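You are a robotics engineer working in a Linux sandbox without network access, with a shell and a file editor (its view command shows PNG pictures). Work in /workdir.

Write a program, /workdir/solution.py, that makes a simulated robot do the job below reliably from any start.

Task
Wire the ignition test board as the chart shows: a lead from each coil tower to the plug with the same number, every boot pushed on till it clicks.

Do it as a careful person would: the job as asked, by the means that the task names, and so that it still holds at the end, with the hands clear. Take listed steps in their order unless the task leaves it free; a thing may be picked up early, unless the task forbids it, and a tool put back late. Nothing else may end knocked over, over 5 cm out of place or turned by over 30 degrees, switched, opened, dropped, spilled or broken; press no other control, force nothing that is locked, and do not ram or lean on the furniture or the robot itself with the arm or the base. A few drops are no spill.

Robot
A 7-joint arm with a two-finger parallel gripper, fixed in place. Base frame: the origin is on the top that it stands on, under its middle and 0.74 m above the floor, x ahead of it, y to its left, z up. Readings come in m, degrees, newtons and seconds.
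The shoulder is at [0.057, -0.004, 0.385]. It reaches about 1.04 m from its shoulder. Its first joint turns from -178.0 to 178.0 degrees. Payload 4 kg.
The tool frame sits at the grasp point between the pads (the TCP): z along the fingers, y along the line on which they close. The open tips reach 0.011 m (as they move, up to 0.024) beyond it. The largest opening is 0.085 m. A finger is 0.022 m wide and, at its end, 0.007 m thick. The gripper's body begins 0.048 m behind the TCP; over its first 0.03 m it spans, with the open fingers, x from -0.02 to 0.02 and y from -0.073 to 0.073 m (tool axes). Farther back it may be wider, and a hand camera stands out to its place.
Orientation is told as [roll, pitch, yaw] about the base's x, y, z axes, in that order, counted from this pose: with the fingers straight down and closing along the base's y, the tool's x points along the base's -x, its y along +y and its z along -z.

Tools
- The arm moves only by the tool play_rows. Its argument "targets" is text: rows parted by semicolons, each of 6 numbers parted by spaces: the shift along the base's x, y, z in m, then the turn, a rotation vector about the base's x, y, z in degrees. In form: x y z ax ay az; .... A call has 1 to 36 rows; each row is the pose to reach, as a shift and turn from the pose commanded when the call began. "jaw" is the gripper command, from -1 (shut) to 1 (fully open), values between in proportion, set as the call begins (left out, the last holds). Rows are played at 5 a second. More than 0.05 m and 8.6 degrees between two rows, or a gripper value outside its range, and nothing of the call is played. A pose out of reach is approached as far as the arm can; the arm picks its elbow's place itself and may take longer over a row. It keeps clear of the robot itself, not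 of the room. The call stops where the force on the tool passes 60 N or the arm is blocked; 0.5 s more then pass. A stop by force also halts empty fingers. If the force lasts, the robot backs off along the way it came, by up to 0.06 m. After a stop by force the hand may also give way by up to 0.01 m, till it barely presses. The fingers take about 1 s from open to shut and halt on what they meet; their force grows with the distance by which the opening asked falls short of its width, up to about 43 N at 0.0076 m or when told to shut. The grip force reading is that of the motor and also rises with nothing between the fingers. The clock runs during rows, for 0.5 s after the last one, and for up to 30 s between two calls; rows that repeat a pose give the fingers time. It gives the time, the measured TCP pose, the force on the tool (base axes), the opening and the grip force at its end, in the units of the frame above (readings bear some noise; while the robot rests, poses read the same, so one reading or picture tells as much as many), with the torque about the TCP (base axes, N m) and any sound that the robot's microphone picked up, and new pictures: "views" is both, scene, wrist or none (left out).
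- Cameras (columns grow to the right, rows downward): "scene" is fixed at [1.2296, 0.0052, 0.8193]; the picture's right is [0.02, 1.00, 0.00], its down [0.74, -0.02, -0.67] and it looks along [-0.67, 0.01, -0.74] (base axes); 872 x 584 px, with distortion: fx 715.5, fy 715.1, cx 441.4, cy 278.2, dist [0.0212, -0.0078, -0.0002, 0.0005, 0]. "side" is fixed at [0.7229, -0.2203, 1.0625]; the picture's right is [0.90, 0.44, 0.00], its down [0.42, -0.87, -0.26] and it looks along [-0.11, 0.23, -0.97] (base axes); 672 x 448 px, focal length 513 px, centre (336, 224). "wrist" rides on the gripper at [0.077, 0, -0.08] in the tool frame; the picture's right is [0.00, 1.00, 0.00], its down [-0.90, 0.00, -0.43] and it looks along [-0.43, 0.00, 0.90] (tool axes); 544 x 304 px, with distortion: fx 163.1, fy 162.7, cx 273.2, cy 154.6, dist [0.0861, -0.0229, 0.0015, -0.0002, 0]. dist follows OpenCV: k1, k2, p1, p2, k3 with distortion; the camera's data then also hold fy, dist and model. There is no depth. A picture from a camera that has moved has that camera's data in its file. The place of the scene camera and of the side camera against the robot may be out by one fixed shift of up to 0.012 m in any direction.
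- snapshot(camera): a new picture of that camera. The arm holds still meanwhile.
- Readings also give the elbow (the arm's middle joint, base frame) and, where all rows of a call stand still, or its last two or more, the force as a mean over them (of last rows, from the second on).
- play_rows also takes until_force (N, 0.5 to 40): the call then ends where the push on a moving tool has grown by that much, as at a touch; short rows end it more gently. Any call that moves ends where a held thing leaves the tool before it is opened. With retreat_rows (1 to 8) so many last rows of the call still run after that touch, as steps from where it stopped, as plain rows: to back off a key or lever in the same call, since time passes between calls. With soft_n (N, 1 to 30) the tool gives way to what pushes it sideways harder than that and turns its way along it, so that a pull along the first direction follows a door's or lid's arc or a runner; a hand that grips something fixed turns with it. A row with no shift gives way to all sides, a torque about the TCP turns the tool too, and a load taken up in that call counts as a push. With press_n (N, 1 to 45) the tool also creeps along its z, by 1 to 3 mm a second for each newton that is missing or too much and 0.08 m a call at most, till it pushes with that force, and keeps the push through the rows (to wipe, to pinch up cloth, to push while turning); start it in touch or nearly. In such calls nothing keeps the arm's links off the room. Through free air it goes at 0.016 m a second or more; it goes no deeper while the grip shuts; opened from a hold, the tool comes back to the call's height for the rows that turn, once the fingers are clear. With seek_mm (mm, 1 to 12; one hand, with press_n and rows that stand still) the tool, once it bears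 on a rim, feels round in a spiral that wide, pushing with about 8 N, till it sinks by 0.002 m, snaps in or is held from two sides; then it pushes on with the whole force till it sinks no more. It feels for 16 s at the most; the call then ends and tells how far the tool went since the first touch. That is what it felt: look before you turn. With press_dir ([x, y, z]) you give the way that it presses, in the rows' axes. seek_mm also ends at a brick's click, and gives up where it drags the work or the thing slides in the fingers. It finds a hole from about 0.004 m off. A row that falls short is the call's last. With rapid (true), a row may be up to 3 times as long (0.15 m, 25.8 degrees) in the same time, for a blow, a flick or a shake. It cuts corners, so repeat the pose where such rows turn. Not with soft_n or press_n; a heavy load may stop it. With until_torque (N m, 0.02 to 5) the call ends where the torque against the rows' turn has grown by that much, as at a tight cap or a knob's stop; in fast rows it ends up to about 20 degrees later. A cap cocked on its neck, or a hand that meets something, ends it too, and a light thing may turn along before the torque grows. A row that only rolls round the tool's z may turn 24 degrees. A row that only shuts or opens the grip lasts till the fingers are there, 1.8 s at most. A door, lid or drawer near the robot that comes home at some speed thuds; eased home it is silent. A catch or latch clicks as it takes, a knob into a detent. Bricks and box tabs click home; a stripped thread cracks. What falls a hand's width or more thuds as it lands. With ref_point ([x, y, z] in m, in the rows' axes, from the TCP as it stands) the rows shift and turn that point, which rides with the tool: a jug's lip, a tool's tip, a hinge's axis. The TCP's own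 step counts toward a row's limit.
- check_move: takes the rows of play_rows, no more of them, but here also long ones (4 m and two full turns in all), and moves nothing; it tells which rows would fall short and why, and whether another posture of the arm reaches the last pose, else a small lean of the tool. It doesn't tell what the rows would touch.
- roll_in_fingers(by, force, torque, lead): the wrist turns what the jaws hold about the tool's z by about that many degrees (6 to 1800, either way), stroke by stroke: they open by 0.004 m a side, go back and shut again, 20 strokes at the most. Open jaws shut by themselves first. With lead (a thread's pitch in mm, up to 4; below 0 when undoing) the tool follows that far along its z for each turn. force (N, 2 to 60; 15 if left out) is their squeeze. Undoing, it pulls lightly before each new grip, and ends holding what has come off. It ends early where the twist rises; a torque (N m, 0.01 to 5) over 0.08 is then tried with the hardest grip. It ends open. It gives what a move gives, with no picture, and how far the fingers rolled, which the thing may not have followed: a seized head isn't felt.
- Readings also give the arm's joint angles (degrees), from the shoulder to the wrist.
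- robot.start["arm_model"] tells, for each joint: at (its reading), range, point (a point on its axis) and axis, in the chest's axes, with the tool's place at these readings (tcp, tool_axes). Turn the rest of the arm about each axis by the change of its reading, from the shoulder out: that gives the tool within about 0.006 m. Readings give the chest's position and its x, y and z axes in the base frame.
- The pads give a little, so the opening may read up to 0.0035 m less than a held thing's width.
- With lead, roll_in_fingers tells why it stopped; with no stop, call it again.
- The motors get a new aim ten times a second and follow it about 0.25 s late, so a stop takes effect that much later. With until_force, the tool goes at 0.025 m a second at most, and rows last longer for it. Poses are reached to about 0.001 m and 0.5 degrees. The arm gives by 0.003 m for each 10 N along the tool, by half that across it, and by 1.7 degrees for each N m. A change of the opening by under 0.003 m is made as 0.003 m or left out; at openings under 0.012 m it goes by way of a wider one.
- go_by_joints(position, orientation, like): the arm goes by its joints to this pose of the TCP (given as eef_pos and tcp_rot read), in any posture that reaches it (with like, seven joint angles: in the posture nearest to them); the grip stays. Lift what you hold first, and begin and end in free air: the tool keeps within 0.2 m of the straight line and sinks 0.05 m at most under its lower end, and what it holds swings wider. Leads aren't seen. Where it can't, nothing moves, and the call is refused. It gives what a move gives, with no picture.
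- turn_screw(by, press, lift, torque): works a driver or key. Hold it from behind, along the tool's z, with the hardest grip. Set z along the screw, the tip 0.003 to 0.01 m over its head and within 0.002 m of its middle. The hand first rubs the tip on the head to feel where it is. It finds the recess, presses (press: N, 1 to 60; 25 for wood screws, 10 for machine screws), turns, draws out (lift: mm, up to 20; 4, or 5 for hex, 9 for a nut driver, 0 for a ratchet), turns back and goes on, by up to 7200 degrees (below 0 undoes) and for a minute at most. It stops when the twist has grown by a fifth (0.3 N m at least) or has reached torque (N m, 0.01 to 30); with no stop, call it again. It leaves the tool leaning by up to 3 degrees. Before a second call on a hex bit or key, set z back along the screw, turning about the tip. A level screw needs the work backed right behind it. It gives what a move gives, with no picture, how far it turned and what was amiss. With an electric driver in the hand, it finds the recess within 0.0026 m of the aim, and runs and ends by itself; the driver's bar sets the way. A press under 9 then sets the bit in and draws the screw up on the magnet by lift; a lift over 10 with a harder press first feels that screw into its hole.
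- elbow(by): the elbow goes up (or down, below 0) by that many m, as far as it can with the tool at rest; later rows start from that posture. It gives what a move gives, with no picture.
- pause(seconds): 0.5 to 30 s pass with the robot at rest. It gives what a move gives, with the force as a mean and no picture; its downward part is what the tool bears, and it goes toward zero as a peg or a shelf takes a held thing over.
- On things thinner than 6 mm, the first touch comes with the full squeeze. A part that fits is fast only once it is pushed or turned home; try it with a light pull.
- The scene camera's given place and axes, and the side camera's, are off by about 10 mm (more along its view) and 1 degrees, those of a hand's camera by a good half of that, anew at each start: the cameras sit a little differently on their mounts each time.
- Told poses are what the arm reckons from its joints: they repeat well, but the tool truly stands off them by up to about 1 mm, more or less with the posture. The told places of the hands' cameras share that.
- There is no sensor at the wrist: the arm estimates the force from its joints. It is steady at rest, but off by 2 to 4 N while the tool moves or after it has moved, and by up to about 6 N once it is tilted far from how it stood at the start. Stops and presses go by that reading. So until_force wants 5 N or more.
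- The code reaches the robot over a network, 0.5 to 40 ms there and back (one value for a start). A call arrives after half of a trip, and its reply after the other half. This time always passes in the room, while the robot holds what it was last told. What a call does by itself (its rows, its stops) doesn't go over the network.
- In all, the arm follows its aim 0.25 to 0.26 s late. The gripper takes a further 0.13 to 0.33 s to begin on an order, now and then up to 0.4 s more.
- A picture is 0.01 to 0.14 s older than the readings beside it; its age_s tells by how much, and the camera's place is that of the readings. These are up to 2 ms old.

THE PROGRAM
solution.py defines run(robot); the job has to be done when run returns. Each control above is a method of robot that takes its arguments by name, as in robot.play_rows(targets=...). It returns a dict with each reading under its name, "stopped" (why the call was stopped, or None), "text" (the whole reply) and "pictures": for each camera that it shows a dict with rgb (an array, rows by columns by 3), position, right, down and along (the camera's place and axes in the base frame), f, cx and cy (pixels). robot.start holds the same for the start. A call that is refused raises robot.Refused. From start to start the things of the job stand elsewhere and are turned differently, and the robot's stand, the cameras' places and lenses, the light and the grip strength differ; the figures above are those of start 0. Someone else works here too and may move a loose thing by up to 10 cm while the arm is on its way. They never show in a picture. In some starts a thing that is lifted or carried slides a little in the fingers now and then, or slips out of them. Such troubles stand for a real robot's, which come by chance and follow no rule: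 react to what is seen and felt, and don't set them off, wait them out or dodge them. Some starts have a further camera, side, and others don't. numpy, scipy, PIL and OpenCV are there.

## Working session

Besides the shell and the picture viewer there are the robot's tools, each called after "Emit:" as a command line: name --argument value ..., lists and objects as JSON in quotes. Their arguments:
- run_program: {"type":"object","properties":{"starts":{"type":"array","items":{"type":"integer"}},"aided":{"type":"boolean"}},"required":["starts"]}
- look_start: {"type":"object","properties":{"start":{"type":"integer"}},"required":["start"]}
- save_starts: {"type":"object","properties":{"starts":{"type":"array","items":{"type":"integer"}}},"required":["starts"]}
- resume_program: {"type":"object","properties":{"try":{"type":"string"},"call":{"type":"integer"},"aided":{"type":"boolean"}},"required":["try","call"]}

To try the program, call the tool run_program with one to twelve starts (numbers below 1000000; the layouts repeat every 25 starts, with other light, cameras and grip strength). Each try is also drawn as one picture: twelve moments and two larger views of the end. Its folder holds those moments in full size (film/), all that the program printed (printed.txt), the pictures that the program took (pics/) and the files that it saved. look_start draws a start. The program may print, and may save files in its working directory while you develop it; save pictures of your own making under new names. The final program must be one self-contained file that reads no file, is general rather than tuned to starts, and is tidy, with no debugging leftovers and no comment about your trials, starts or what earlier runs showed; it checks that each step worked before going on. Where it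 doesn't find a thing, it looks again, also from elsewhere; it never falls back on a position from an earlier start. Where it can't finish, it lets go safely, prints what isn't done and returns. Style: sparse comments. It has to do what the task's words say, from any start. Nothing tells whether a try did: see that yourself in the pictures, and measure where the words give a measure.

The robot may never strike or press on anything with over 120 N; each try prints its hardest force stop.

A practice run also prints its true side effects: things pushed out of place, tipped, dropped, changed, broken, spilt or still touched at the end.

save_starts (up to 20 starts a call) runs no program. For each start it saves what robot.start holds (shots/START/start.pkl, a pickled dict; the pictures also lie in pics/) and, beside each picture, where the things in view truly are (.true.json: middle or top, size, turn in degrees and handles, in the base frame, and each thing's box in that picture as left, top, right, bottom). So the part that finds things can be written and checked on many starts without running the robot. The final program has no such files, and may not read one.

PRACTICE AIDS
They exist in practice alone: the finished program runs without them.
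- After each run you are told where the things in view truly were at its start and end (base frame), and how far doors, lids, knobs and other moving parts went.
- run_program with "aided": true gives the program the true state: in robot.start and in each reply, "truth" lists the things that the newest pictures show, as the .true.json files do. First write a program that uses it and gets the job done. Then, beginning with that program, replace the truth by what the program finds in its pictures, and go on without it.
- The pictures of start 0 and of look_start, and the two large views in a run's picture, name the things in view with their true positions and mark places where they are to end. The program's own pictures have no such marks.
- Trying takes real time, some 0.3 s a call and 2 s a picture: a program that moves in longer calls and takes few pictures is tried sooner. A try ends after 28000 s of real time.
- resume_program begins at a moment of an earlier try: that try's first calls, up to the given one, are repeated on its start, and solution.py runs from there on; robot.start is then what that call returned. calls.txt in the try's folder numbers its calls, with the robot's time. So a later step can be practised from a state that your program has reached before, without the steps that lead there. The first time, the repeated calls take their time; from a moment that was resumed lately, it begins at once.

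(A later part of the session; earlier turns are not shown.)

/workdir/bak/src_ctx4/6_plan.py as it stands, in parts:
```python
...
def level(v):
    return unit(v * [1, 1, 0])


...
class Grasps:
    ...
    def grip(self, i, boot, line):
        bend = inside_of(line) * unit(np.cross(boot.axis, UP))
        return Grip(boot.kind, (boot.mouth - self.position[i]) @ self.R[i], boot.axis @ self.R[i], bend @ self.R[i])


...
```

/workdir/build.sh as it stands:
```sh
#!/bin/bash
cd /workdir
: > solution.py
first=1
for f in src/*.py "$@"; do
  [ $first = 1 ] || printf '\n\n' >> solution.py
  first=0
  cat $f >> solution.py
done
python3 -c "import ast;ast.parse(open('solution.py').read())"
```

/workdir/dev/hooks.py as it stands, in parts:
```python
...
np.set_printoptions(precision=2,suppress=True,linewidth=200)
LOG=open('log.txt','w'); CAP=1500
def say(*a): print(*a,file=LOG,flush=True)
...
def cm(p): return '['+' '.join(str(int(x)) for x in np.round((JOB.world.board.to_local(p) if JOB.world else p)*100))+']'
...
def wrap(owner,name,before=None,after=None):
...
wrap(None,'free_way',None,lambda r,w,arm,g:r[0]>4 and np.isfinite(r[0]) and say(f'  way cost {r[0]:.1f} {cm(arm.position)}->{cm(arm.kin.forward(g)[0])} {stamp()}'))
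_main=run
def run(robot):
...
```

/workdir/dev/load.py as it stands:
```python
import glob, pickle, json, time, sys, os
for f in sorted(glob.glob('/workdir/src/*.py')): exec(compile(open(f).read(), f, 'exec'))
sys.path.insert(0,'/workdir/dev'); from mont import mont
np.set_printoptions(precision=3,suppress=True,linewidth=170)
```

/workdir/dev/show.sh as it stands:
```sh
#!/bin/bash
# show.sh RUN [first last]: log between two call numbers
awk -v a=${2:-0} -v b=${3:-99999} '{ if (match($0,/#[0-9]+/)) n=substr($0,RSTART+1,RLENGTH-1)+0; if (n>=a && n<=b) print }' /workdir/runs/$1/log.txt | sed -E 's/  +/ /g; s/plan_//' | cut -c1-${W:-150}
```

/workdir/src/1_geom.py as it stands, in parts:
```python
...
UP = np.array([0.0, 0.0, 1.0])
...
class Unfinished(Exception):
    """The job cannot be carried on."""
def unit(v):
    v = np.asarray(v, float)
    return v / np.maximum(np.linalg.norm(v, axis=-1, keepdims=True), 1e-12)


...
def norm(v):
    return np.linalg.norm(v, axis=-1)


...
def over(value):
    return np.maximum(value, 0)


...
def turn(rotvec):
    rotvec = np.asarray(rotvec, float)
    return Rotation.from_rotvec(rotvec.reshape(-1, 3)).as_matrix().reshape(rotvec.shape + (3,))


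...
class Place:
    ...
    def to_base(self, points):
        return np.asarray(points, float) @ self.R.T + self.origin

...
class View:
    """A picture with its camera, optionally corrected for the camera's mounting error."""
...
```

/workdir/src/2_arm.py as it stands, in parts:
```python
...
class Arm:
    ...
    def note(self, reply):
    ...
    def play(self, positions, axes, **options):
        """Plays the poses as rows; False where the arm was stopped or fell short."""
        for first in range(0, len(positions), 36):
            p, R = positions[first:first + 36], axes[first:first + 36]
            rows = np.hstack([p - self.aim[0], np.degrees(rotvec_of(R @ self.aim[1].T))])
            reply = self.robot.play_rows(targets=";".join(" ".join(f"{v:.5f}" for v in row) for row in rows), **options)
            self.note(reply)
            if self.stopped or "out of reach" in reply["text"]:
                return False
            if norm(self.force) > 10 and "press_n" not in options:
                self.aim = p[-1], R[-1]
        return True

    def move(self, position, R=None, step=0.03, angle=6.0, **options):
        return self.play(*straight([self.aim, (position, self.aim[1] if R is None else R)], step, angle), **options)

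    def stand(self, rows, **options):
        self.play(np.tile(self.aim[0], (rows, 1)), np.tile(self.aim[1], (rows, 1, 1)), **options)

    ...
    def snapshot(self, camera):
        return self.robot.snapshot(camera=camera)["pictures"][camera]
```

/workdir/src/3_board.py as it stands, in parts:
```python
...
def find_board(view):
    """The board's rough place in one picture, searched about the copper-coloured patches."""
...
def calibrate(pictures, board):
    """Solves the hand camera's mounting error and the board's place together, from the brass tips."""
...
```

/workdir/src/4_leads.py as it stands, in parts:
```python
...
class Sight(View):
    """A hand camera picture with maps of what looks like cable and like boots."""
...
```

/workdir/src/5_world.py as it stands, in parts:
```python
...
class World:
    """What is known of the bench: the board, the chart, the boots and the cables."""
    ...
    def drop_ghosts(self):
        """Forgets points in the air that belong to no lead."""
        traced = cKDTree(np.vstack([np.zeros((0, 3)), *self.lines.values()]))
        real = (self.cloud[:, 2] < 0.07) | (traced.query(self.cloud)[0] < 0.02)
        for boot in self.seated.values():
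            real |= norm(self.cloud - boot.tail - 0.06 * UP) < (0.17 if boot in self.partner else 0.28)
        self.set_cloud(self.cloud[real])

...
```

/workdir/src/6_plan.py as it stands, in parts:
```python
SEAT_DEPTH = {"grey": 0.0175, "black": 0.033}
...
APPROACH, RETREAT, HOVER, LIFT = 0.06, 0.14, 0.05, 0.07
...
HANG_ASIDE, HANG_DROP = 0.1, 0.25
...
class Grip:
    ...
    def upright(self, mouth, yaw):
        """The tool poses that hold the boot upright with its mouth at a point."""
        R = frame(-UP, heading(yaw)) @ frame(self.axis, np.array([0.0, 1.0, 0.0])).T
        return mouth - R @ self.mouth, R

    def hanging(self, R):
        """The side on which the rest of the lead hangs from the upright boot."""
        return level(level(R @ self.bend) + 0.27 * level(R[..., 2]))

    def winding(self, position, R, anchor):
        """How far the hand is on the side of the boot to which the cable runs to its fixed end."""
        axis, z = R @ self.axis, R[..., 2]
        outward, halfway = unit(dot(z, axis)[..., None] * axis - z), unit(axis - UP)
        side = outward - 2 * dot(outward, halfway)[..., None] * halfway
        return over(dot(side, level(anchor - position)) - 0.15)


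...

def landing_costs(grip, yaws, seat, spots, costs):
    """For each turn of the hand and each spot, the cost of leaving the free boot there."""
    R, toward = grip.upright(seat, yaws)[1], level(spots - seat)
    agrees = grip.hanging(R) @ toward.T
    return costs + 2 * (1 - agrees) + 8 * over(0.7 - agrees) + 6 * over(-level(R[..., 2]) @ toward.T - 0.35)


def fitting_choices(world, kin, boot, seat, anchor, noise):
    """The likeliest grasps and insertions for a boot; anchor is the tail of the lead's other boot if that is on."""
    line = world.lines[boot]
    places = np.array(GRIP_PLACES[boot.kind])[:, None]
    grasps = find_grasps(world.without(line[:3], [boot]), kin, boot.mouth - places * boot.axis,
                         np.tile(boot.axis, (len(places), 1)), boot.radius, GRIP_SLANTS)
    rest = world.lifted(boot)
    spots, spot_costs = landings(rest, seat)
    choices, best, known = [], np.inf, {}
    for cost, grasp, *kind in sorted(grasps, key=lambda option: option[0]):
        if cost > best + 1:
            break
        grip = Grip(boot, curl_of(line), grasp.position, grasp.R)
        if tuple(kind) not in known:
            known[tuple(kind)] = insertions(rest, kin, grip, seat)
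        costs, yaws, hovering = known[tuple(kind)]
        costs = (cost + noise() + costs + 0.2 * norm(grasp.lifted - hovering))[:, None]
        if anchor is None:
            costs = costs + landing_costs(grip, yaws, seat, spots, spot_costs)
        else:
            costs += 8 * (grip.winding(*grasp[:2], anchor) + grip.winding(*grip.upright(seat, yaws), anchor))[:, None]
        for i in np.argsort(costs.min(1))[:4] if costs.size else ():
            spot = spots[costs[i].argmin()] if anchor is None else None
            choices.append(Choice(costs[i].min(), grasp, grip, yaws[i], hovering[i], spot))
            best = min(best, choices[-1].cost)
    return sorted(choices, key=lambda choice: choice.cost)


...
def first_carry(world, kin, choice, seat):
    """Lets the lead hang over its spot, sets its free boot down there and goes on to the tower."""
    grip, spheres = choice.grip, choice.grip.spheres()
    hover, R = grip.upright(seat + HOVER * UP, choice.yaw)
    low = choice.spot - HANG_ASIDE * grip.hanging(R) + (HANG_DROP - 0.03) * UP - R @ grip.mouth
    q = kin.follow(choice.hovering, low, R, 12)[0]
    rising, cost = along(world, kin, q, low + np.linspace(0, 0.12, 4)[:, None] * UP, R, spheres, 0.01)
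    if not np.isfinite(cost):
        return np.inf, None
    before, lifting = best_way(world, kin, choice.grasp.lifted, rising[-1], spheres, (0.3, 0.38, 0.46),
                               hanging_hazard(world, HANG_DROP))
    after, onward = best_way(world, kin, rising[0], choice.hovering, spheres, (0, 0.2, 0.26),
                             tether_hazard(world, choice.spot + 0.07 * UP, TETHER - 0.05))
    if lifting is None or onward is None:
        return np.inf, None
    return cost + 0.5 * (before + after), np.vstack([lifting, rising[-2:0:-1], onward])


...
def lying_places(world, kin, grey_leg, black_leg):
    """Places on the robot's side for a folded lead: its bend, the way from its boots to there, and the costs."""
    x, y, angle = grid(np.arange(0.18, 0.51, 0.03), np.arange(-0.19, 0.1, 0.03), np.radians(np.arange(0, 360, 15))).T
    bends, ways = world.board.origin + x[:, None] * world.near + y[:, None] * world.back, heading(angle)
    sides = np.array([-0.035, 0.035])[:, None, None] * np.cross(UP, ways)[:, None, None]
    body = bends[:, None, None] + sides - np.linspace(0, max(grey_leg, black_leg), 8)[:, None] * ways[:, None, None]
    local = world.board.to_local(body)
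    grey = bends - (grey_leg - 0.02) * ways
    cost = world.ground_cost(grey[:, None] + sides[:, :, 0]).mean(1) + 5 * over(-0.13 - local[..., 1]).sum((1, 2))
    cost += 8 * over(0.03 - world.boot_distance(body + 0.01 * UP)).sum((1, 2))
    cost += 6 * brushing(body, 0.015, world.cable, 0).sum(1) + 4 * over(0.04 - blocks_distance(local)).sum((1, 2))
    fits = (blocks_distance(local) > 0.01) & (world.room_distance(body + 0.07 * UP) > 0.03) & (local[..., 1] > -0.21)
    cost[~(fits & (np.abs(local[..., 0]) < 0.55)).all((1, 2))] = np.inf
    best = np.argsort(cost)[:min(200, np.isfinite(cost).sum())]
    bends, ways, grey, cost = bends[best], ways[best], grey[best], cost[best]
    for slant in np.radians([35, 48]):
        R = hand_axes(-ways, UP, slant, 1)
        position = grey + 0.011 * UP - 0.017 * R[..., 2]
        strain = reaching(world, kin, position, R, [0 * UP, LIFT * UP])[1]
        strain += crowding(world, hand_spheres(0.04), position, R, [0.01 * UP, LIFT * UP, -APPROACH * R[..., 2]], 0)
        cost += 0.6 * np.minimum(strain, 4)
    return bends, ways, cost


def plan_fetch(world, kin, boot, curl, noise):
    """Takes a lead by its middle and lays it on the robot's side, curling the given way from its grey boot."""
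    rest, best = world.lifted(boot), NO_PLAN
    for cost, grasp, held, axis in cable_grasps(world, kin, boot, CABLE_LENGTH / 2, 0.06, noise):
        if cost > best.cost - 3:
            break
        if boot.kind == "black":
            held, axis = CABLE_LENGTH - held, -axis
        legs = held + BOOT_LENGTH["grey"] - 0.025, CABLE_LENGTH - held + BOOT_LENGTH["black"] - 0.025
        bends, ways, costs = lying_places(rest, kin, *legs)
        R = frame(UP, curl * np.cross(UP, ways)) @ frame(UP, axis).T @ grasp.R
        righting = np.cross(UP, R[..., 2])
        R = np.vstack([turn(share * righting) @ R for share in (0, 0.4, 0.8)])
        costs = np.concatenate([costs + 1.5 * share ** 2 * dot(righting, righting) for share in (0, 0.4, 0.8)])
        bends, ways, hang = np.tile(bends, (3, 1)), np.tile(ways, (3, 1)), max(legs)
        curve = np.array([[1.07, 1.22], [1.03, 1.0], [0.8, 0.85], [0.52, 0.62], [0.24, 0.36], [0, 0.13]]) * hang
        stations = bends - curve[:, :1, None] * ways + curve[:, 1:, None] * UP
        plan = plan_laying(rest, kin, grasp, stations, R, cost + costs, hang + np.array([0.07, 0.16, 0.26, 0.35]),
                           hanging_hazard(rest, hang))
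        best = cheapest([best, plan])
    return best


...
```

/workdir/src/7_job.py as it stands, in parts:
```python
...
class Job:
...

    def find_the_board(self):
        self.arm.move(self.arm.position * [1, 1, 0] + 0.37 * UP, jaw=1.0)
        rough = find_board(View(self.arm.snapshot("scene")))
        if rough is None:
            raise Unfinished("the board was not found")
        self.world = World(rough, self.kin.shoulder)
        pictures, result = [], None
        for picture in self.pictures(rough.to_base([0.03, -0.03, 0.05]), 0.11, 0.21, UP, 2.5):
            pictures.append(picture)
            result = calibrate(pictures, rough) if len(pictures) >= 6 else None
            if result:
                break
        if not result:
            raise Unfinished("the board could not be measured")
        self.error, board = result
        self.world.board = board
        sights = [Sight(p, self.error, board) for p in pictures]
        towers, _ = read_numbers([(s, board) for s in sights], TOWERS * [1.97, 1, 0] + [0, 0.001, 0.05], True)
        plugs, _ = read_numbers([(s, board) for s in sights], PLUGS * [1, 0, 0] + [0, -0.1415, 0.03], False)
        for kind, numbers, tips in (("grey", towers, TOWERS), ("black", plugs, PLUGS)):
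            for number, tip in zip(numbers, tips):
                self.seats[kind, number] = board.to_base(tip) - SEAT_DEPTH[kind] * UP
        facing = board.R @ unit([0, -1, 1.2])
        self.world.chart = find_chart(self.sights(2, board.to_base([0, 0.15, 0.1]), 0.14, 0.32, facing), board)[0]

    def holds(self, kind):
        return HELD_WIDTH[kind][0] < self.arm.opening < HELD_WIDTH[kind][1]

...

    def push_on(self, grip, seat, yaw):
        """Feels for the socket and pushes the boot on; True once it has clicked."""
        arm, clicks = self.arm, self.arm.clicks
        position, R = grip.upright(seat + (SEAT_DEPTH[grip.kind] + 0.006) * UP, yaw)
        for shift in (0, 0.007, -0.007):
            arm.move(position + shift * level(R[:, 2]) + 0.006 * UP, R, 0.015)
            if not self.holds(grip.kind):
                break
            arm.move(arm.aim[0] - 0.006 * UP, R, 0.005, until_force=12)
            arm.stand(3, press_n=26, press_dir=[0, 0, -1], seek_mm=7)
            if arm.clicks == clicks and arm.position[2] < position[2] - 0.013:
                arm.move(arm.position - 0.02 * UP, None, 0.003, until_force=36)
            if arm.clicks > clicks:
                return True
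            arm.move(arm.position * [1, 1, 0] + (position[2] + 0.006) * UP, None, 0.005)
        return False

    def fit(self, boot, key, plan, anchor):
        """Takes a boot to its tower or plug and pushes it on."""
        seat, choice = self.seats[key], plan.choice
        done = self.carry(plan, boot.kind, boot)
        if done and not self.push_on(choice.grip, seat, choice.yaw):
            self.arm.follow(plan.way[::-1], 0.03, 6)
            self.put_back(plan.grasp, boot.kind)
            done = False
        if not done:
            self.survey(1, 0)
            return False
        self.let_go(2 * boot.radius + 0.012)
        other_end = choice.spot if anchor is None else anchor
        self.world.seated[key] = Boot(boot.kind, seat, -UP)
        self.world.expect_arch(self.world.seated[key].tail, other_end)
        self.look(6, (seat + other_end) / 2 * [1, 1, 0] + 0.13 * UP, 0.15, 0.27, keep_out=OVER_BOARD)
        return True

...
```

```bash
cd /workdir && cat > dev/landing.py <<'E'
exec(open('/workdir/dev/data6.py').read())
import re
for run in sys.argv[1:]:
    lines=open(f'/workdir/runs/{run}/log.txt').read().split('\n'); pend=None
    for k,l in enumerate(lines):
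        m=re.search(r'plan_fitting g.* at \[(.*?)\].* h(-?\d+) dip(\d+) s(-?\d+) spot\[(.*?)\]',l)
        if m: pend=m
        m=re.match(r'FINISH black (\d).*sb0 mv0',l)
        if m and pend:
            out=None; rounds=0
            for l2 in lines[k+1:]:
                rounds+=l2.startswith(' L')
                m2=re.search(r'plan_fitting b(\[.*?\]) (\S+)',l2)
                if m2: out=m2; break
            print(run[4:],'n',m[1],'from',pend[1],'h',pend[2],'dip',pend[3],'s',pend[4],'spot',pend[5],'->',out and (out[1],out[2]),'looks',rounds); pend=None
E
python3 dev/landing.py 015_start{0,1,2,3,5,12}
```

```text
start0 n 4 from -37 4 3 h 45 dip 45 s 150 spot -21 8 0 -> ('[-16 6 3]', '0.5') looks 1
start0 n 3 from -22 -8 3 h 33 dip 45 s 138 spot -21 11 0 -> ('[-19 9 3]', '0.6') looks 1
start0 n 2 from -19 7 3 h -110 dip 35 s 132 spot -19 13 0 -> ('[-12 8 4]', '0.5') looks 1
start0 n 1 from -40 -4 2 h 33 dip 52 s 138 spot -20 9 0 -> ('[-10 10 3]', '1.0') looks 1
start1 n 1 from 26 1 3 h -141 dip 45 s -24 spot 27 -8 0 -> ('[15 12 3]', '0.9') looks 1
start1 n 2 from 29 1 3 h -81 dip 45 s 24 spot 27 -5 0 -> ('[21 -7 3]', '0.8') looks 1
start1 n 3 from 24 -17 3 h 146 dip 45 s 30 spot 20 9 0 -> ('[16 5 4]', '0.4') looks 1
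start1 n 4 from 32 -25 3 h -33 dip 35 s 72 spot 17 11 0 -> ('[12 9 3]', '1.0') looks 1
start2 n 1 from 25 -5 4 h -128 dip 52 s -35 spot 24 -12 0 -> ('[16 -10 3]', '0.4') looks 1
start2 n 2 from 41 -17 3 h 135 dip 52 s 29 spot 18 12 0 -> ('[-3 -16 3]', '0.8') looks 4
start2 n 3 from 39 -4 3 h 135 dip 45 s 29 spot 19 13 0 -> ('[12 6 3]', '1.2') looks 1
start3 n 4 from -21 -8 3 h 45 dip 35 s 150 spot -21 -5 0 -> ('[-18 -12 3]', '0.4') looks 1
start3 n 3 from -34 -1 2 h 45 dip 52 s 150 spot -24 -3 0 -> ('[-22 -2 3]', '0.4') looks 1
start3 n 2 from -26 -12 2 h -110 dip 45 s 143 spot -23 -1 0 -> ('[-15 -20 3]', '0.3') looks 1
start3 n 1 from -42 -8 2 h 45 dip 52 s 150 spot -22 -4 0 -> ('[-22 -6 3]', '0.5') looks 1
start5 n 4 from -23 1 3 h 48 dip 45 s 153 spot -23 -3 0 -> ('[-20 -8 3]', '0.6') looks 1
start5 n 3 from -26 -12 3 h -107 dip 45 s 158 spot -23 3 0 -> ('[-20 0 4]', '0.8') looks 1
start5 n 2 from -26 -7 3 h -107 dip 35 s 158 spot -25 -3 0 -> ('[-22 -6 3]', '0.3') looks 1
start5 n 1 from -43 -8 3 h 36 dip 52 s 141 spot -21 3 0 -> ('[-23 -1 3]', '0.5') looks 1
start12 n 1 from 26 1 3 h -105 dip 45 s 0 spot 27 1 0 -> ('[22 1 4]', '0.5') looks 1
start12 n 2 from 43 -2 3 h -81 dip 35 s 24 spot 27 0 0 -> ('[21 -2 3]', '0.5') looks 1
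start12 n 3 from 15 3 4 h 86 dip 52 s 18 spot 27 0 0 -> ('[13 11 4]', '0.5') looks 1
start12 n 4 from 35 -7 3 h -33 dip 25 s 82 spot 17 11 0 -> ('[9 11 4]', '0.8') looks 1
```

```bash
cd /workdir && W=170 dev/show.sh 015_start0 220 300; echo; W=170 dev/show.sh 015_start1 135 330
```

```text
 L10 #231 t392 n5: g[23 -1 2]8P b[18 1 1]7P
 L11 #248 t420 n6: g[23 -1 2]8P b[18 1 1]7P
START 2 #248 t420 sb1 mv0
 L12 #269 t451 n6: b[32 -2 1]11P b[18 1 1]11P g[24 -1 1]8P g[39 -2 1]8P
 L13 #281 t469 n5: b[33 -2 1]10P g[38 -2 1]8P g[24 -1 1]8P b[18 1 1]11P
 fetch g[24 -1 1] 3.8 at [19 -24 3] mid[7 8 45] to[-21 -16 4] way-89

 L5 #141 t234 n6: g[-24 -8 1]8 b[33 4 1]11 b[33 8 1]8P g[30 1 1]8P g[5 21 16]7 g[38 0 1]7
START 2 #141 t234 sb0 mv0
 L6 #151 t251 n4: b[33 8 1]9P g[29 1 1]8P g[-24 -8 1]8 g[5 21 16]7
 L7 #165 t268 n6: b[33 8 1]10P g[29 1 1]8P g[-24 -8 1]8 g[5 21 16]7
START 2 #165 t268 sb1 mv0
 L8 #173 t280 n4: b[33 8 1]10P g[29 1 1]8P g[-24 -8 1]8 g[5 21 16]7
 fitting g[29 1 1] 3.9 at [29 1 3] (3.0) h-81 dip45 s24 spot[27 -5 0]
 spy #191 in hand -1 0 1 tilt 1
 L9 #217 t356 n6: b[21 -7 3]10S g[-24 -8 1]8 g[5 21 16]7
FINISH black 2 #217 t356 sb0 mv0
 L10 #226 t372 n4: b[21 -7 3]11S g[-24 -8 1]8 g[5 21 16]7
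 fitting b[21 -7 3] 0.8 at [22 -9 4] (0.5) h-69 dip25 mid[21 -10 22]
 spy #237 in hand 1 -0 2 tilt 4
 L11 #261 t431 n6: g[5 21 16]7 g[-24 -8 1]8
START 3 #261 t431 sb0 mv0
 L12 #273 t446 n4: g[-24 -8 1]8
 L13 #290 t471 n6: g[-24 -8 1]8
START 3 #290 t471 sb1 mv0
 L14 #307 t500 n6: b[-29 -2 1]11P b[-45 0 1]11P g[-40 -1 1]8P g[-24 -8 1]8P
 L15 #319 t523 n5: b[-45 -1 1]9P b[-29 -2 1]9P g[-40 -1 1]8P g[-24 -8 1]8P
 fetch g[-24 -8 1] 6.6 at [-40 -23 3] mid[-1 -14 56] to[45 -13 4] way-15
```

```bash
cd /workdir && python3 - <<'E'
import re
def sub(f,a,b,n=1):
    s=open(f).read(); assert s.count(a)>=1,(f,a); open(f,'w').write(s.replace(a,b) if n==0 else s.replace(a,b,n))
P='src/6_plan.py'; J='src/7_job.py'; W='src/5_world.py'
# leaning about the mouth
sub(P,'''    def hanging(self, R):''','''    def leaning(self, position, R, degrees):
        """The pose turned about the boot's mouth so that the hand points more steeply down."""
        leaned = turn(np.radians(degrees) * unit(np.cross(UP, R[:, 2]))) @ R
        return position + (R - leaned) @ self.mouth, leaned

    def hanging(self, R):''')
sub(P,'''    def winding(self, position, R, anchor):''','''    def setting_down(self, R, spot):
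        """The tool position at which the hanging lead's free boot stands on a spot."""
        return spot - HANG_ASIDE * self.hanging(R) + (HANG_DROP - 0.03) * UP - R @ self.mouth

    def winding(self, position, R, anchor):''')
sub(P,'''def landing_costs(grip, yaws, seat, spots, costs):''','''def landing_costs(kin, grip, yaws, seat, spots, costs):''')
sub(P,'''    return costs + 2 * (1 - agrees) + 8''','''    wrist = grip.setting_down(R[:, None], spots) - kin.hand * R[:, None, :, 2] - kin.shoulder
    folded = 0.32 - np.minimum(norm(wrist), norm(wrist + 0.12 * UP))
    costs = np.where(folded < 0.04, costs + 30 * over(folded), np.inf)
    return costs + 2 * (1 - agrees) + 8''')
sub(P,'landing_costs(grip, yaws','landing_costs(kin, grip, yaws',0)
sub(P,'''    hover, R = grip.upright(seat + HOVER * UP, choice.yaw)
    low = choice.spot - HANG_ASIDE * grip.hanging(R) + (HANG_DROP - 0.03) * UP - R @ grip.mouth
''','''    R = grip.upright(seat, choice.yaw)[1]
    low = grip.setting_down(R, choice.spot)
''')
sub(P,'''    return sorted(choices, key=lambda choice: choice.cost)''','''    return sorted((choice for choice in choices if np.isfinite(choice.cost)), key=lambda choice: choice.cost)''')
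# laying
sub(P,'''    sides = np.array([-0.035, 0.035])[:, None, None] * np.cross(UP, ways)[:, None, None]
    body = bends[:, None, None] + sides - np.linspace(0, max(grey_leg, black_leg), 8)[:, None] * ways[:, None, None]
''','''    lengths = np.linspace(0, max(grey_leg, black_leg), 8)[:, None]
    sides = np.array([-1, 1])[:, None, None] * (0.035 + 0.12 * lengths) * np.cross(UP, ways)[:, None, None]
    body = bends[:, None, None] + sides - lengths * ways[:, None, None]
''')
sub(P,'sides[:, :, 0]).mean(1)','sides[:, :, -1]).mean(1)')
sub(P,'''        bends, ways, costs = lying_places(rest, kin, *legs)
''','''        bends, ways, costs = lying_places(rest, kin, *legs)
        # A lead that is held off its middle hangs askew.
        askew = axis @ level(world.lines[boot][[0, -1]].mean(0) - grasp.position)
        ways = ways @ turn(0.22 * curl * np.tanh(5 * askew) * UP).T
''')
sub(W,'''        """Forgets points in the air that belong to no lead."""
        traced = cKDTree(np.vstack([np.zeros((0, 3)), *self.lines.values()]))
''','''        """Forgets boots and points in the air that belong to no lead."""
        self.loose = [b for b in self.loose if b.middle[2] < 0.07 or b in self.partner]
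        self.lines = {b: self.lines[b] for b in self.loose + list(self.seated.values())}
        traced = cKDTree(np.vstack([np.zeros((0, 3)), *self.lines.values()]))
''')
s=open(J).read()
a=s.index('    def push_on('); b=s.index('    def fit(')
s=s[:a]+'''    def push_on(self, grip, seat, yaw):
        """Feels for the socket and pushes the boot on; True once it has clicked."""
        arm, clicks = self.arm, self.arm.clicks
        # The hand gives way under the push, so it starts a little steeper.
        position, R = grip.leaning(*grip.upright(seat + (SEAT_DEPTH[grip.kind] + 0.006) * UP, yaw), 2.5)
        for shift in (0, 0.007, -0.007):
            start = position + shift * level(R[:, 2])
            arm.move(start + 0.02 * UP, R, 0.015)
            if not self.holds(grip.kind):
                break
            arm.move(start, R, 0.005, until_force=12)
            arm.stand(3, press_n=26, press_dir=[0, 0, -1], seek_mm=7)
            for lean in (4, 4, 4, -16, -4):
                if arm.clicks > clicks or arm.position[2] > position[2] - 0.012:
                    break
                arm.move(*grip.leaning(arm.position, arm.R, lean), 0.003, 2.0)
                arm.move(arm.position - 0.03 * UP, None, 0.003, until_force=32)
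            if arm.clicks > clicks:
                return True
            arm.move(arm.position * [1, 1, 0] + (position[2] + 0.02) * UP, None, 0.005)
        return False

'''+s[b:]
a=s.index('    def find_the_board('); b=s.index('        sights = [Sight(p, self.error, board) for p in pictures]')
s=s[:a]+'''    def rough_boards(self):
        """Yields where the board seems to be, looking for it from several places."""
        arm, under = self.arm, self.arm.position * [1, 1, 0]
        for share, height in ((1, 0.37), (0.75, 0.5), (1, 0.56)):
            arm.move(share * under + height * UP, jaw=1.0)
            yield from filter(None, (find_board(View(arm.snapshot(camera))) for camera in ("scene", "wrist")))

    def measure_board(self):
        """Finds the board's place and the hand camera's error; returns the pictures that it took."""
        for rough in self.rough_boards():
            self.world, pictures = World(rough, self.kin.shoulder), []
            for picture in self.pictures(rough.to_base([0.03, -0.03, 0.05]), 0.11, 0.21, UP, 2.5):
                pictures.append(picture)
                result = len(pictures) >= 6 and calibrate(pictures, rough)
                if result:
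                    self.error, self.world.board = result
                    return pictures
        raise Unfinished("the board was not found")

    def find_the_board(self):
        pictures, board = self.measure_board(), self.world.board
'''+s[b:]
open(J,'w').write(s)
E
sed -n '/def find_the_board/,/def holds/p' src/7_job.py; grep -n "sees(" src/*.py
```

```text
    def find_the_board(self):
        pictures, board = self.measure_board(), self.world.board
        sights = [Sight(p, self.error, board) for p in pictures]
        towers, _ = read_numbers([(s, board) for s in sights], TOWERS * [1.97, 1, 0] + [0, 0.001, 0.05], True)
        plugs, _ = read_numbers([(s, board) for s in sights], PLUGS * [1, 0, 0] + [0, -0.1415, 0.03], False)
        for kind, numbers, tips in (("grey", towers, TOWERS), ("black", plugs, PLUGS)):
            for number, tip in zip(numbers, tips):
                self.seats[kind, number] = board.to_base(tip) - SEAT_DEPTH[kind] * UP
        facing = board.R @ unit([0, -1, 1.2])
        self.world.chart = find_chart(self.sights(2, board.to_base([0, 0.15, 0.1]), 0.14, 0.32, facing), board)[0]

    def holds(self, kind):
src/1_geom.py:143:    def sees(self, points):
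src/3_board.py:30:    uv, seen = view.sees(points)
src/4_leads.py:19:        uv, weight = self.sees(board.to_base(bench[np.abs(bench[:, 0]) > 0.18]))
src/4_leads.py:48:    def sees(self, points):
src/4_leads.py:58:        uv, weight = sight.sees(points)
src/4_leads.py:139:        uv, weight = sight.sees(np.concatenate([outline - blur * outward, outline + blur * outward, line, behind], 1))
```

```bash
cd /workdir && python3 - <<'E'
def sub(f,a,b,n=1):
    s=open(f).read(); assert s.count(a)>=1,(f,a); open(f,'w').write(s.replace(a,b) if n==0 else s.replace(a,b,n))
sub('src/2_arm.py','''            reply = self.robot.play_rows(targets=";".join(" ".join(f"{v:.5f}" for v in row) for row in rows), **options)
            self.note(reply)
''','''            targets = ";".join(" ".join(f"{v:.5f}" for v in row) for row in rows)
            try:
                reply = self.robot.play_rows(targets=targets, **options)
            except self.robot.Refused:
                return False
            self.note(reply)
''')
sub('dev/hooks.py','CAP=1500','CAP=2200')
sub('dev/hooks.py','_main=run','''wrap(None,'read_numbers',None,lambda r,*a:say('numbers',r[0],f'{r[1]:.2f}'))
wrap(None,'find_chart',None,lambda r,*a:say('chart',cm(r[0].origin),f'{r[1]:.2f}'))
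_main=run''')
E
./build.sh dev/hooks.py && timeout 500 python3 dev/dry.py 010_start12 2>&1 | tail -20
```

```text
== 010_start12 [46 15 38] [1, 2, 3, 4] 8
 1 ideal 0.3/-1 rough [0.7, 1.1] plan 1.1 (0.7) h -117 dip 52 s -12 spot -15 [28 -4] 1s | 2nd 0.5 (0.3) h -57 dip 45 mid [ 6 -8 17] 1s
 2 ideal 0.3/1 rough [1.2] plan 1.8 (1.2) h -81 dip 45 s 23 spot 4 [27  0] 1s | 2nd 0.4 (0.3) h -57 dip 45 mid [ 9 -7 17] 1s
 3 ideal 0.2/1 rough [] fetch 3.7 from [-30 -15   3] z [-0.4 -0.  -0.9] mid [  8 -16  47] to [ 18 -16   4] -147 [-0.2  0.4 -0.9] 1s
 3 ideal 0.2/1 rough [1.0] plan 1.5 (1.0) h 122 dip 45 s 17 spot 14 [20  9] 1s | 2nd 0.6 (0.4) h -45 dip 35 mid [  9 -12  17] 1s
 4 ideal 1.2/-1 rough [] fetch 3.9 from [-31 -16   3] z [-0.6  0.1 -0.8] mid [ 13 -17  46] to [ 18 -16   4] -141 [-0.3  0.3 -0.9] 1s
 4 ideal 1.2/-1 rough [1.9] plan 2.6 (1.9) h -57 dip 52 s 47 spot 14 [26  3] 1s | 2nd 0.4 (0.2) h -57 dip 25 mid [16 -6 17] 1s
 total 8.8
```

Emit:
run_program --starts '[4,6,7,8,9,10,11,13]' --aided true

```text
start 4: the program ran to its end; ended at 1164 s after 683 calls; force stops 0; side effects: none; picture: runs/017_start4/film.png
truly, at the start (base frame, m): ignition lead middle [0.329, -0.307, 0.005]; long plug boot middle [0.214, -0.209, 0.009], turned 38.0 degrees; short coil boot middle [0.269, -0.183, 0.011], turned 38.0 degrees; ignition lead middle [0.445, -0.223, 0.005]; long plug boot middle [0.323, -0.133, 0.009], turned 42.0 degrees; short coil boot middle [0.377, -0.103, 0.011], turned 42.0 degrees; ignition lead middle [0.804, 0.274, 0.005]; long plug boot middle [0.655, 0.299, 0.009], turned 69.0 degrees; short coil boot middle [0.689, 0.35, 0.011], turned 69.0 degrees; ignition lead middle [0.688, 0.37, 0.01]; long plug boot middle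 [0.602, 0.487, 0.009], turned 22.0 degrees; short coil boot middle [0.663, 0.497, 0.011], turned 23.0 degrees; wiring chart middle [0.28, 0.247, 0.133], turned 53.0 degrees
truly, at the end (base frame, m): ignition lead middle [0.543, 0.128, 0.212]; long plug boot middle [0.599, 0.087, 0.084], turned 137.0 degrees; short coil boot middle [0.449, 0.145, 0.084], turned 13.0 degrees; ignition lead middle [0.6, 0.146, 0.217]; long plug boot middle [0.649, 0.136, 0.084], turned 127.0 degrees; short coil boot middle [0.532, 0.147, 0.084], turned 12.0 degrees; ignition lead middle [0.505, 0.09, 0.217]; long plug boot middle [0.5, -0.012, 0.084], turned 42.0 degrees; short coil boot middle [0.491, 0.187, 0.084], turned 41.0 degrees; ignition lead middle [0.525, 0.093, 0.21]; long plug boot middle [0.549, 0.038, 0.084], turned 29.0 degrees; short coil boot middle [0.489, 0.105, 0.084], turned 36.0 degrees; wiring chart middle [0.266, 0.263, 0.133], turned 58.0 degrees
All four leads are on and have clicked.

start 6: the program ran to its end; ended at 1173 s after 671 calls; force stops 0; side effects: none; picture: runs/017_start6/film.png
truly, at the start (base frame, m): ignition lead middle [0.699, -0.418, 0.005]; long plug boot middle [0.614, -0.543, 0.009], turned 134.0 degrees; short coil boot middle [0.582, -0.491, 0.011], turned 134.0 degrees; ignition lead middle [0.8, -0.265, 0.005]; long plug boot middle [0.707, -0.384, 0.01], turned 130.0 degrees; short coil boot middle [0.679, -0.33, 0.011], turned 131.0 degrees; ignition lead middle [0.466, 0.092, 0.005]; long plug boot middle [0.391, -0.039, 0.009], turned 139.0 degrees; short coil boot middle [0.355, 0.01, 0.011], turned 139.0 degrees; ignition lead middle [0.282, 0.118, 0.005]; long plug boot middle [0.195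, -0.005, 0.009], turned 133.0 degrees; short coil boot middle [0.164, 0.047, 0.011], turned 133.0 degrees
truly, at the end (base frame, m): ignition lead middle [0.484, -0.15, 0.212]; long plug boot middle [0.5, -0.059, 0.084], turned 50.0 degrees; short coil boot middle [0.489, -0.176, 0.085], turned -14.0 degrees; ignition lead middle [0.509, -0.191, 0.214]; long plug boot middle [0.55, -0.109, 0.084], turned 7.0 degrees; short coil boot middle [0.492, -0.258, 0.084], turned -3.0 degrees; ignition lead middle [0.547, -0.212, 0.203]; long plug boot middle [0.648, -0.207, 0.084], turned 2.0 degrees; short coil boot middle [0.45, -0.216, 0.084], turned -64.0 degrees; ignition lead middle [0.544, -0.199, 0.216]; long plug boot middle [0.599, -0.158, 0.084], turned 4.0 degrees; short coil boot middle [0.532, -0.218, 0.084], turned -36.0 degrees; wiring chart middle [0.329, -0.314, 0.133], turned 132.0 degrees
All four leads are on and have clicked.

start 7: the program ran to its end; ended at 1028 s after 596 calls; force stops 0; side effects: none; picture: runs/017_start7/film.png
truly, at the start (base frame, m): ignition lead middle [0.742, -0.45, 0.005]; long plug boot middle [0.679, -0.588, 0.009], turned 144.0 degrees; short coil boot middle [0.639, -0.541, 0.011], turned 144.0 degrees; ignition lead middle [0.7, -0.319, 0.005]; long plug boot middle [0.612, -0.442, 0.009], turned 133.0 degrees; short coil boot middle [0.581, -0.388, 0.011], turned 133.0 degrees; ignition lead middle [0.393, 0.03, 0.005]; long plug boot middle [0.323, -0.107, 0.009], turned 142.0 degrees; short coil boot middle [0.288, -0.055, 0.011], turned 142.0 degrees; ignition lead middle [0.39, 0.174, 0.005]; long plug boot middle [0.275, 0.081, 0.009], turned 116.0 degrees; short coil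 boot middle [0.262, 0.124, 0.011], turned 123.0 degrees; wiring chart middle [0.258, -0.342, 0.133], turned 128.0 degrees
truly, at the end (base frame, m): ignition lead middle [0.531, -0.191, 0.221]; long plug boot middle [0.549, -0.109, 0.084], turned -139.0 degrees; short coil boot middle [0.492, -0.258, 0.084], turned -26.0 degrees; ignition lead middle [0.486, -0.126, 0.221]; long plug boot middle [0.5, -0.059, 0.084], turned -18.0 degrees; short coil boot middle [0.489, -0.175, 0.084], turned -29.0 degrees; ignition lead middle [0.542, -0.266, 0.185]; long plug boot middle [0.648, -0.207, 0.084], turned -35.0 degrees; short coil boot middle [0.449, -0.216, 0.086], turned -77.0 degrees; ignition lead middle [0.546, -0.184, 0.219]; long plug boot middle [0.599, -0.158, 0.084], turned -85.0 degrees; short coil boot middle [0.532, -0.218, 0.084], turned -25.0 degrees
All four leads are on and have clicked.

start 8: the program ran to its end; ended at 1043 s after 592 calls; force stops 0; side effects: none; picture: runs/017_start8/film.png
truly, at the start (base frame, m): ignition lead middle [0.739, -0.354, 0.005]; long plug boot middle [0.661, -0.483, 0.009], turned 137.0 degrees; short coil boot middle [0.626, -0.432, 0.011], turned 137.0 degrees; ignition lead middle [0.679, -0.229, 0.005]; long plug boot middle [0.618, -0.367, 0.009], turned 145.0 degrees; short coil boot middle [0.577, -0.322, 0.011], turned 145.0 degrees; ignition lead middle [0.321, 0.107, 0.005]; long plug boot middle [0.219, -0.004, 0.009], turned 126.0 degrees; short coil boot middle [0.195, 0.052, 0.011], turned 126.0 degrees; ignition lead middle [0.272, 0.216, 0.005]; long plug boot middle [0.175, 0.1, 0.009], turned 129.0 degrees; short coil boot middle [0.148, 0.156, 0.011], turned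 129.0 degrees; wiring chart middle [0.315, -0.356, 0.133], turned 151.0 degrees
truly, at the end (base frame, m): ignition lead middle [0.419, -0.072, 0.212]; long plug boot middle [0.429, 0.012, 0.084], turned 55.0 degrees; short coil boot middle [0.419, -0.105, 0.084], turned 29.0 degrees; ignition lead middle [0.451, -0.112, 0.217]; long plug boot middle [0.479, -0.038, 0.084], turned -18.0 degrees; short coil boot middle [0.421, -0.187, 0.084], turned 6.0 degrees; ignition lead middle [0.467, -0.131, 0.213]; long plug boot middle [0.577, -0.136, 0.084], turned -71.0 degrees; short coil boot middle [0.379, -0.145, 0.084], turned -99.0 degrees; ignition lead middle [0.461, -0.092, 0.201]; long plug boot middle [0.528, -0.087, 0.084], turned -102.0 degrees; short coil boot middle [0.461, -0.147, 0.084], turned 3.0 degrees
All four leads are on and have clicked.

start 9: the program ran to its end; ended at 1343 s after 768 calls; force stops 0; side effects: none; picture: runs/017_start9/film.png
truly, at the start (base frame, m): ignition lead middle [0.371, -0.196, 0.007]; long plug boot middle [0.271, -0.085, 0.009], turned 31.0 degrees; short coil boot middle [0.314, -0.073, 0.012], turned 37.0 degrees; ignition lead middle [0.331, -0.088, 0.005]; long plug boot middle [0.23, 0.023, 0.009], turned 30.0 degrees; short coil boot middle [0.289, 0.044, 0.011], turned 32.0 degrees; ignition lead middle [0.71, 0.324, 0.005]; long plug boot middle [0.566, 0.369, 0.009], turned 61.0 degrees; short coil boot middle [0.607, 0.415, 0.011], turned 61.0 degrees; ignition lead middle [0.655, 0.429, 0.005]; long plug boot middle [0.517, 0.492, 0.009], turned 27.0 degrees; short coil boot middle [0.576, 0.508, 0.011], turned 27.0 degrees; wiring chart middle [0.293, 0.334, 0.133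], turned 44.0 degrees
truly, at the end (base frame, m): ignition lead middle [0.523, 0.194, 0.209]; long plug boot middle [0.578, 0.207, 0.084], turned 29.0 degrees; short coil boot middle [0.461, 0.218, 0.084], turned 5.0 degrees; ignition lead middle [0.442, 0.167, 0.2]; long plug boot middle [0.528, 0.158, 0.084], turned -41.0 degrees; short coil boot middle [0.378, 0.216, 0.084], turned -8.0 degrees; ignition lead middle [0.486, 0.094, 0.177]; long plug boot middle [0.479, 0.109, 0.084], turned -6.0 degrees; short coil boot middle [0.418, 0.175, 0.084], turned 4.0 degrees; ignition lead middle [0.405, 0.154, 0.2]; long plug boot middle [0.429, 0.059, 0.084], turned -36.0 degrees; short coil boot middle [0.42, 0.258, 0.085], turned 172.0 degrees; wiring chart middle [0.293, 0.334, 0.133], turned 44.0 degrees
All four leads are on and have clicked.

start 10: the program ran to its end; ended at 1001 s after 587 calls; force stops 0; side effects: none; picture: runs/017_start10/film.png
truly, at the start (base frame, m): ignition lead middle [0.719, -0.448, 0.005]; long plug boot middle [0.692, -0.595, 0.009], turned 161.0 degrees; short coil boot middle [0.64, -0.563, 0.011], turned 161.0 degrees; ignition lead middle [0.757, -0.239, 0.005]; long plug boot middle [0.693, -0.371, 0.009], turned 150.0 degrees; short coil boot middle [0.648, -0.329, 0.011], turned 150.0 degrees; ignition lead middle [0.455, 0.086, 0.005]; long plug boot middle [0.344, -0.016, 0.009], turned 121.0 degrees; short coil boot middle [0.325, 0.042, 0.011], turned 121.0 degrees; ignition lead middle [0.394, 0.252, 0.004]; long plug boot middle [0.303, 0.131, 0.009], turned 132.0 degrees; short coil boot middle [0.273, 0.185, 0.011], turned 132.0 degrees; wiring chart middle [0.404, -0.423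, 0.133], turned 137.0 degrees
truly, at the end (base frame, m): ignition lead middle [0.478, -0.131, 0.21]; long plug boot middle [0.5, -0.059, 0.084], turned 52.0 degrees; short coil boot middle [0.489, -0.175, 0.084], turned 11.0 degrees; ignition lead middle [0.489, -0.177, 0.208]; long plug boot middle [0.549, -0.109, 0.084], turned -12.0 degrees; short coil boot middle [0.491, -0.258, 0.084], turned 12.0 degrees; ignition lead middle [0.542, -0.23, 0.203]; long plug boot middle [0.648, -0.207, 0.084], turned -26.0 degrees; short coil boot middle [0.45, -0.216, 0.085], turned -62.0 degrees; ignition lead middle [0.554, -0.18, 0.222]; long plug boot middle [0.599, -0.158, 0.084], turned 172.0 degrees; short coil boot middle [0.532, -0.218, 0.084], turned 170.0 degrees; wiring chart middle [0.404, -0.423, 0.133], turned 137.0 degrees
All four leads are on and have clicked.

start 11: the program ran to its end; ended at 1576 s after 900 calls; force stops 0; side effects: none; picture: runs/017_start11/film.png
truly, at the start (base frame, m): ignition lead middle [0.296, 0.023, 0.005]; long plug boot middle [0.151, 0.067, 0.009], turned 62.0 degrees; short coil boot middle [0.192, 0.113, 0.011], turned 62.0 degrees; ignition lead middle [0.46, 0.099, 0.005]; long plug boot middle [0.317, 0.148, 0.009], turned 60.0 degrees; short coil boot middle [0.359, 0.193, 0.011], turned 60.0 degrees; ignition lead middle [0.408, 0.711, 0.005]; long plug boot middle [0.263, 0.668, 0.009], turned 95.0 degrees; short coil boot middle [0.272, 0.729, 0.011], turned 95.0 degrees; ignition lead middle [0.327, 0.787, 0.005]; long plug boot middle [0.179, 0.745, 0.009], turned 88.0 degrees; short coil boot middle [0.194, 0.805, 0.011], turned 88.0 degrees; wiring chart middle [0.03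, 0.483, 0.133], turned 94.0 degrees
truly, at the end (base frame, m): ignition lead middle [0.263, 0.437, 0.188]; long plug boot middle [0.362, 0.485, 0.084], turned 25.0 degrees; short coil boot middle [0.215, 0.42, 0.084], turned 89.0 degrees; ignition lead middle [0.317, 0.532, 0.216]; long plug boot middle [0.362, 0.555, 0.084], turned 162.0 degrees; short coil boot middle [0.272, 0.48, 0.084], turned 48.0 degrees; ignition lead middle [0.326, 0.432, 0.222]; long plug boot middle [0.362, 0.415, 0.084], turned -157.0 degrees; short coil boot middle [0.272, 0.42, 0.084], turned 90.0 degrees; ignition lead middle [0.291, 0.426, 0.212]; long plug boot middle [0.362, 0.345, 0.084], turned 22.0 degrees; short coil boot middle [0.215, 0.48, 0.084], turned 42.0 degrees; wiring chart middle [0.03, 0.483, 0.133], turned 94.0 degrees
All four leads are on and have clicked.

start 13: the program ran to its end; ended at 918 s after 539 calls; force stops 0; side effects: none; picture: runs/017_start13/film.png
truly, at the start (base frame, m): ignition lead middle [0.24, -0.304, 0.005]; long plug boot middle [0.168, -0.171, 0.009], turned 17.0 degrees; short coil boot middle [0.229, -0.167, 0.011], turned 17.0 degrees; ignition lead middle [0.39, -0.143, 0.005]; long plug boot middle [0.272, -0.049, 0.009], turned 40.0 degrees; short coil boot middle [0.326, -0.021, 0.011], turned 40.0 degrees; ignition lead middle [0.809, 0.248, 0.005]; long plug boot middle [0.674, 0.316, 0.009], turned 52.0 degrees; short coil boot middle [0.722, 0.355, 0.011], turned 52.0 degrees; ignition lead middle [0.746, 0.348, 0.011]; long plug boot middle [0.677, 0.478, 0.009], turned 19.0 degrees; short coil boot middle [0.738, 0.485, 0.011], turned 19.0 degrees; wiring chart middle [0.254, 0.238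, 0.133], turned 63.0 degrees
truly, at the end (base frame, m): ignition lead middle [0.536, 0.119, 0.215]; long plug boot middle [0.599, 0.087, 0.084], turned 121.0 degrees; short coil boot middle [0.449, 0.145, 0.084], turned 13.0 degrees; ignition lead middle [0.598, 0.147, 0.218]; long plug boot middle [0.648, 0.136, 0.084], turned 128.0 degrees; short coil boot middle [0.532, 0.147, 0.084], turned 25.0 degrees; ignition lead middle [0.494, 0.086, 0.217]; long plug boot middle [0.5, -0.012, 0.084], turned 13.0 degrees; short coil boot middle [0.491, 0.187, 0.084], turned 22.0 degrees; ignition lead middle [0.492, 0.072, 0.209]; long plug boot middle [0.549, 0.038, 0.084], turned -17.0 degrees; short coil boot middle [0.489, 0.105, 0.084], turned 38.0 degrees; wiring chart middle [0.254, 0.238, 0.133], turned 63.0 degrees
All four leads are on and have clicked.
```

```bash
cd /workdir && cp -r src bak/src_017; W=140 dev/show.sh 017_start4 | grep -v "spy #"
```

```text
numbers (3, 1, 2, 4) 2.66
numbers (1, 2, 3, 4) 1.61
chart [-6 13 0] 0.67
 L1 #36 t48 n6: b[-45 -6 1]12P b[-32 -8 1]12P g[-39 -8 1]8P g[-26 -10 1]8P
START 4 #36 t48 sb0 mv0
 L2 #44 t58 n4: b[-45 -6 1]11P b[-32 -8 1]11P g[-26 -10 1]8P g[-39 -8 1]8P
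 fitting g[-26 -10 1] 1.1 at [-26 -11 3] (0.6) h56 dip45 s162 spot[-22 4 0]
 L3 #80 t118 n6: b[-17 -3 3]11S b[-45 -6 1]11P g[-39 -8 1]8P
FINISH black 4 #80 t118 sb0 mv0
 L4 #88 t128 n4: b[-17 -3 3]11S b[-45 -6 1]11P g[-39 -8 1]8P
 fitting b[-17 -3 3] 0.6 at [-18 -5 4] (0.3) h-135 dip35 mid[-4 -9 22]
 L5 #120 t182 n6: b[22 -1 1]10 b[-45 -6 1]11P g[-39 -8 1]8P
START 3 #120 t182 sb0 mv0
 L6 #129 t195 n4: b[-45 -6 1]11P g[-39 -8 1]8P b[22 -1 1]10
 fitting g[-39 -8 1] 1.4 at [-39 -9 2] (1.0) h56 dip52 s162 spot[-27 1 0]
 L7 #165 t255 n6: b[-23 -6 2]11S b[22 -1 1]10
FINISH black 3 #165 t255 sb0 mv0
 L8 #173 t264 n4: b[-23 -6 3]11S b[22 -1 1]10
 fitting b[-23 -6 3] 0.4 at [-22 -7 4] (0.2) h-123 dip45 mid[-10 -10 17]
 L9 #209 t324 n6: b[22 -1 1]7
START 2 #209 t324 sb0 mv0
 L10 #230 t356 n6: b[22 -1 1]10 g[37 13 1]8 g[29 0 1]8
 L11 #243 t379 n5: b[22 -1 1]10 b[32 16 1]9P g[37 13 1]8P g[28 0 1]7
 fetch g[37 13 1] 3.6 at [27 -6 3] mid[1 6 45] to[-18 -19 4] way-65
 L12 #281 t445 n6: b[-25 3 1]11P g[-30 -1 1]8P b[22 -1 1]10 g[28 0 1]7
START 2 #281 t445 sb0 mv1
 L13 #293 t465 n4: b[-25 3 1]11P g[-30 -1 1]8P b[22 -1 1]10 g[28 0 1]7
 fitting g[-30 -1 1] 1.4 at [-29 -2 2] (0.7) h-99 dip52 s155 spot[-26 3 0]
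 L14 #330 t529 n6: b[-9 9 4]10S b[22 -1 1]10 g[28 0 1]7
FINISH black 2 #330 t529 sb0 mv0
 L15 #340 t550 n4: b[-9 9 4]11S b[22 -1 1]10 g[28 0 1]7
 fitting b[-9 9 4] 1.1 at [-10 8 5] (0.9) h-159 dip25 mid[-7 -11 17]
 L16 #371 t601 n6: b[22 -1 1]7 g[28 0 1]7
START 1 #371 t601 sb0 mv0
 L17 #386 t628 n6: b[22 -1 1]11P g[28 0 1]8P
 L18 #399 t651 n5: b[22 -1 1]9P g[28 0 1]7P
 fetch g[28 0 1] 4.8 at [31 -22 3] mid[-6 -10 62] to[-21 -16 4] way-39
 L19 #438 t721 n6: b[-43 -10 1]11P g[-41 -3 1]8P
START 1 #438 t721 sb0 mv1
 L20 #448 t736 n4: b[-44 -10 1]10P g[-41 -3 1]8P
 fitting g[-41 -3 1] 1.3 at [-40 -3 2] (0.8) h68 dip52 s174 spot[-21 5 0]
 ! #466 play seek row 3: it sank and bears again, or is held from [3 3 11] [2 1 3] 0.0223
 ! #468 play uf32 row 7: F changed by as much as was asked; the co [3 3 10] [ 0 1 -6] 0.022
 ! #470 play uf32 row 9: F changed by as much as was asked; the co [3 3 10] [ 2 -2 4] 0.022
 ! #472 play uf32 row 8: F changed by as much as was asked; the co [3 2 10] [ 2 -2 4] 0.0215
 ! #474 play uf32 row 10: F changed by as much as was asked; the c [3 3 9] [ 1 -4 3] 0.0212
 ! #476 play uf32 row 7: F changed by as much as was asked; the co [3 3 8] [ 0 -4 4] 0.0212
 ! #480 play seek [3 3 9] [-1 13 9] 0.0212
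 ! #481 play [3 3 9] [-2 15 6] 0.0212
 ! #482 play uf32 row 8: F changed by as much as was asked; the co [3 3 9] [ 2 -1 3] 0.0212
 ! #484 play uf32 row 7: F changed by as much as was asked; the co [3 3 9] [-1 1 4] 0.0212
 ! #486 play uf32 row 7: F changed by as much as was asked; the co [3 3 9] [-1 2 3] 0.0212
 ! #488 play uf32 row 7: F changed by as much as was asked; the co [3 3 9] [ 0 -1 3] 0.0212
 ! #490 play uf32 row 7: F changed by as much as was asked; the co [3 3 8] [1 0 2] 0.0212
 ! #494 play seek row 3: it sank and bears again, or is held from [4 5 8] [ 1 -1 3] 0.0212
 ! #496 play uf32 row 7: F changed by as much as was asked; the co [4 5 8] [0 3 3] 0.0212
 ! #498 play uf32 row 7: F changed by as much as was asked; the co [5 5 8] [-1 1 3] 0.0212
 ! #500 play uf32 row 7: F changed by as much as was asked; the co [5 5 8] [0 1 2] 0.0212
 ! #502 play uf32 row 7: F changed by as much as was asked; the co [5 6 8] [2 0 4] 0.0212
 ! #504 play uf32 row 6: F changed by as much as was asked; the co [5 7 8] [0 2 6] 0.0212
 push FAILED #505 t871
 put_back #511 t889 w0.0212 at [-40 -4 9]
 L21 #529 t914 n6: b[-28 8 1]11P g[-39 -3 1]8P
 L22 #547 t940 n6: b[-28 8 1]11P g[-39 -3 1]8P
START 1 #547 t940 sb1 mv1
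 L23 #557 t957 n4: g[-39 -3 1]8P b[-28 8 1]11P
 fitting g[-39 -3 1] 1.2 at [-38 -3 3] (0.7) h68 dip52 s-174 spot[-23 1 0]
 L24 #598 t1031 n6: 
FINISH black 1 #598 t1031 sb0 mv0
 L25 #612 t1052 n6: 
 L26 #625 t1069 n6: b[-10 -2 4]7S
 L27 #640 t1092 n6: b[-10 -2 4]7S
FINISH black 1 #640 t1092 sb1 mv0
 L28 #649 t1105 n4: b[-10 -2 5]10S
 fitting b[-10 -2 5] 0.6 at [-10 -3 6] (0.2) h-135 dip35 mid[-23 -8 22]
 L29 #683 t1164 n6: 
END #683 t1164 real 954 cpu 104 joints 85 b1 b2 b3 b4 g1 g2 g3 g4
```

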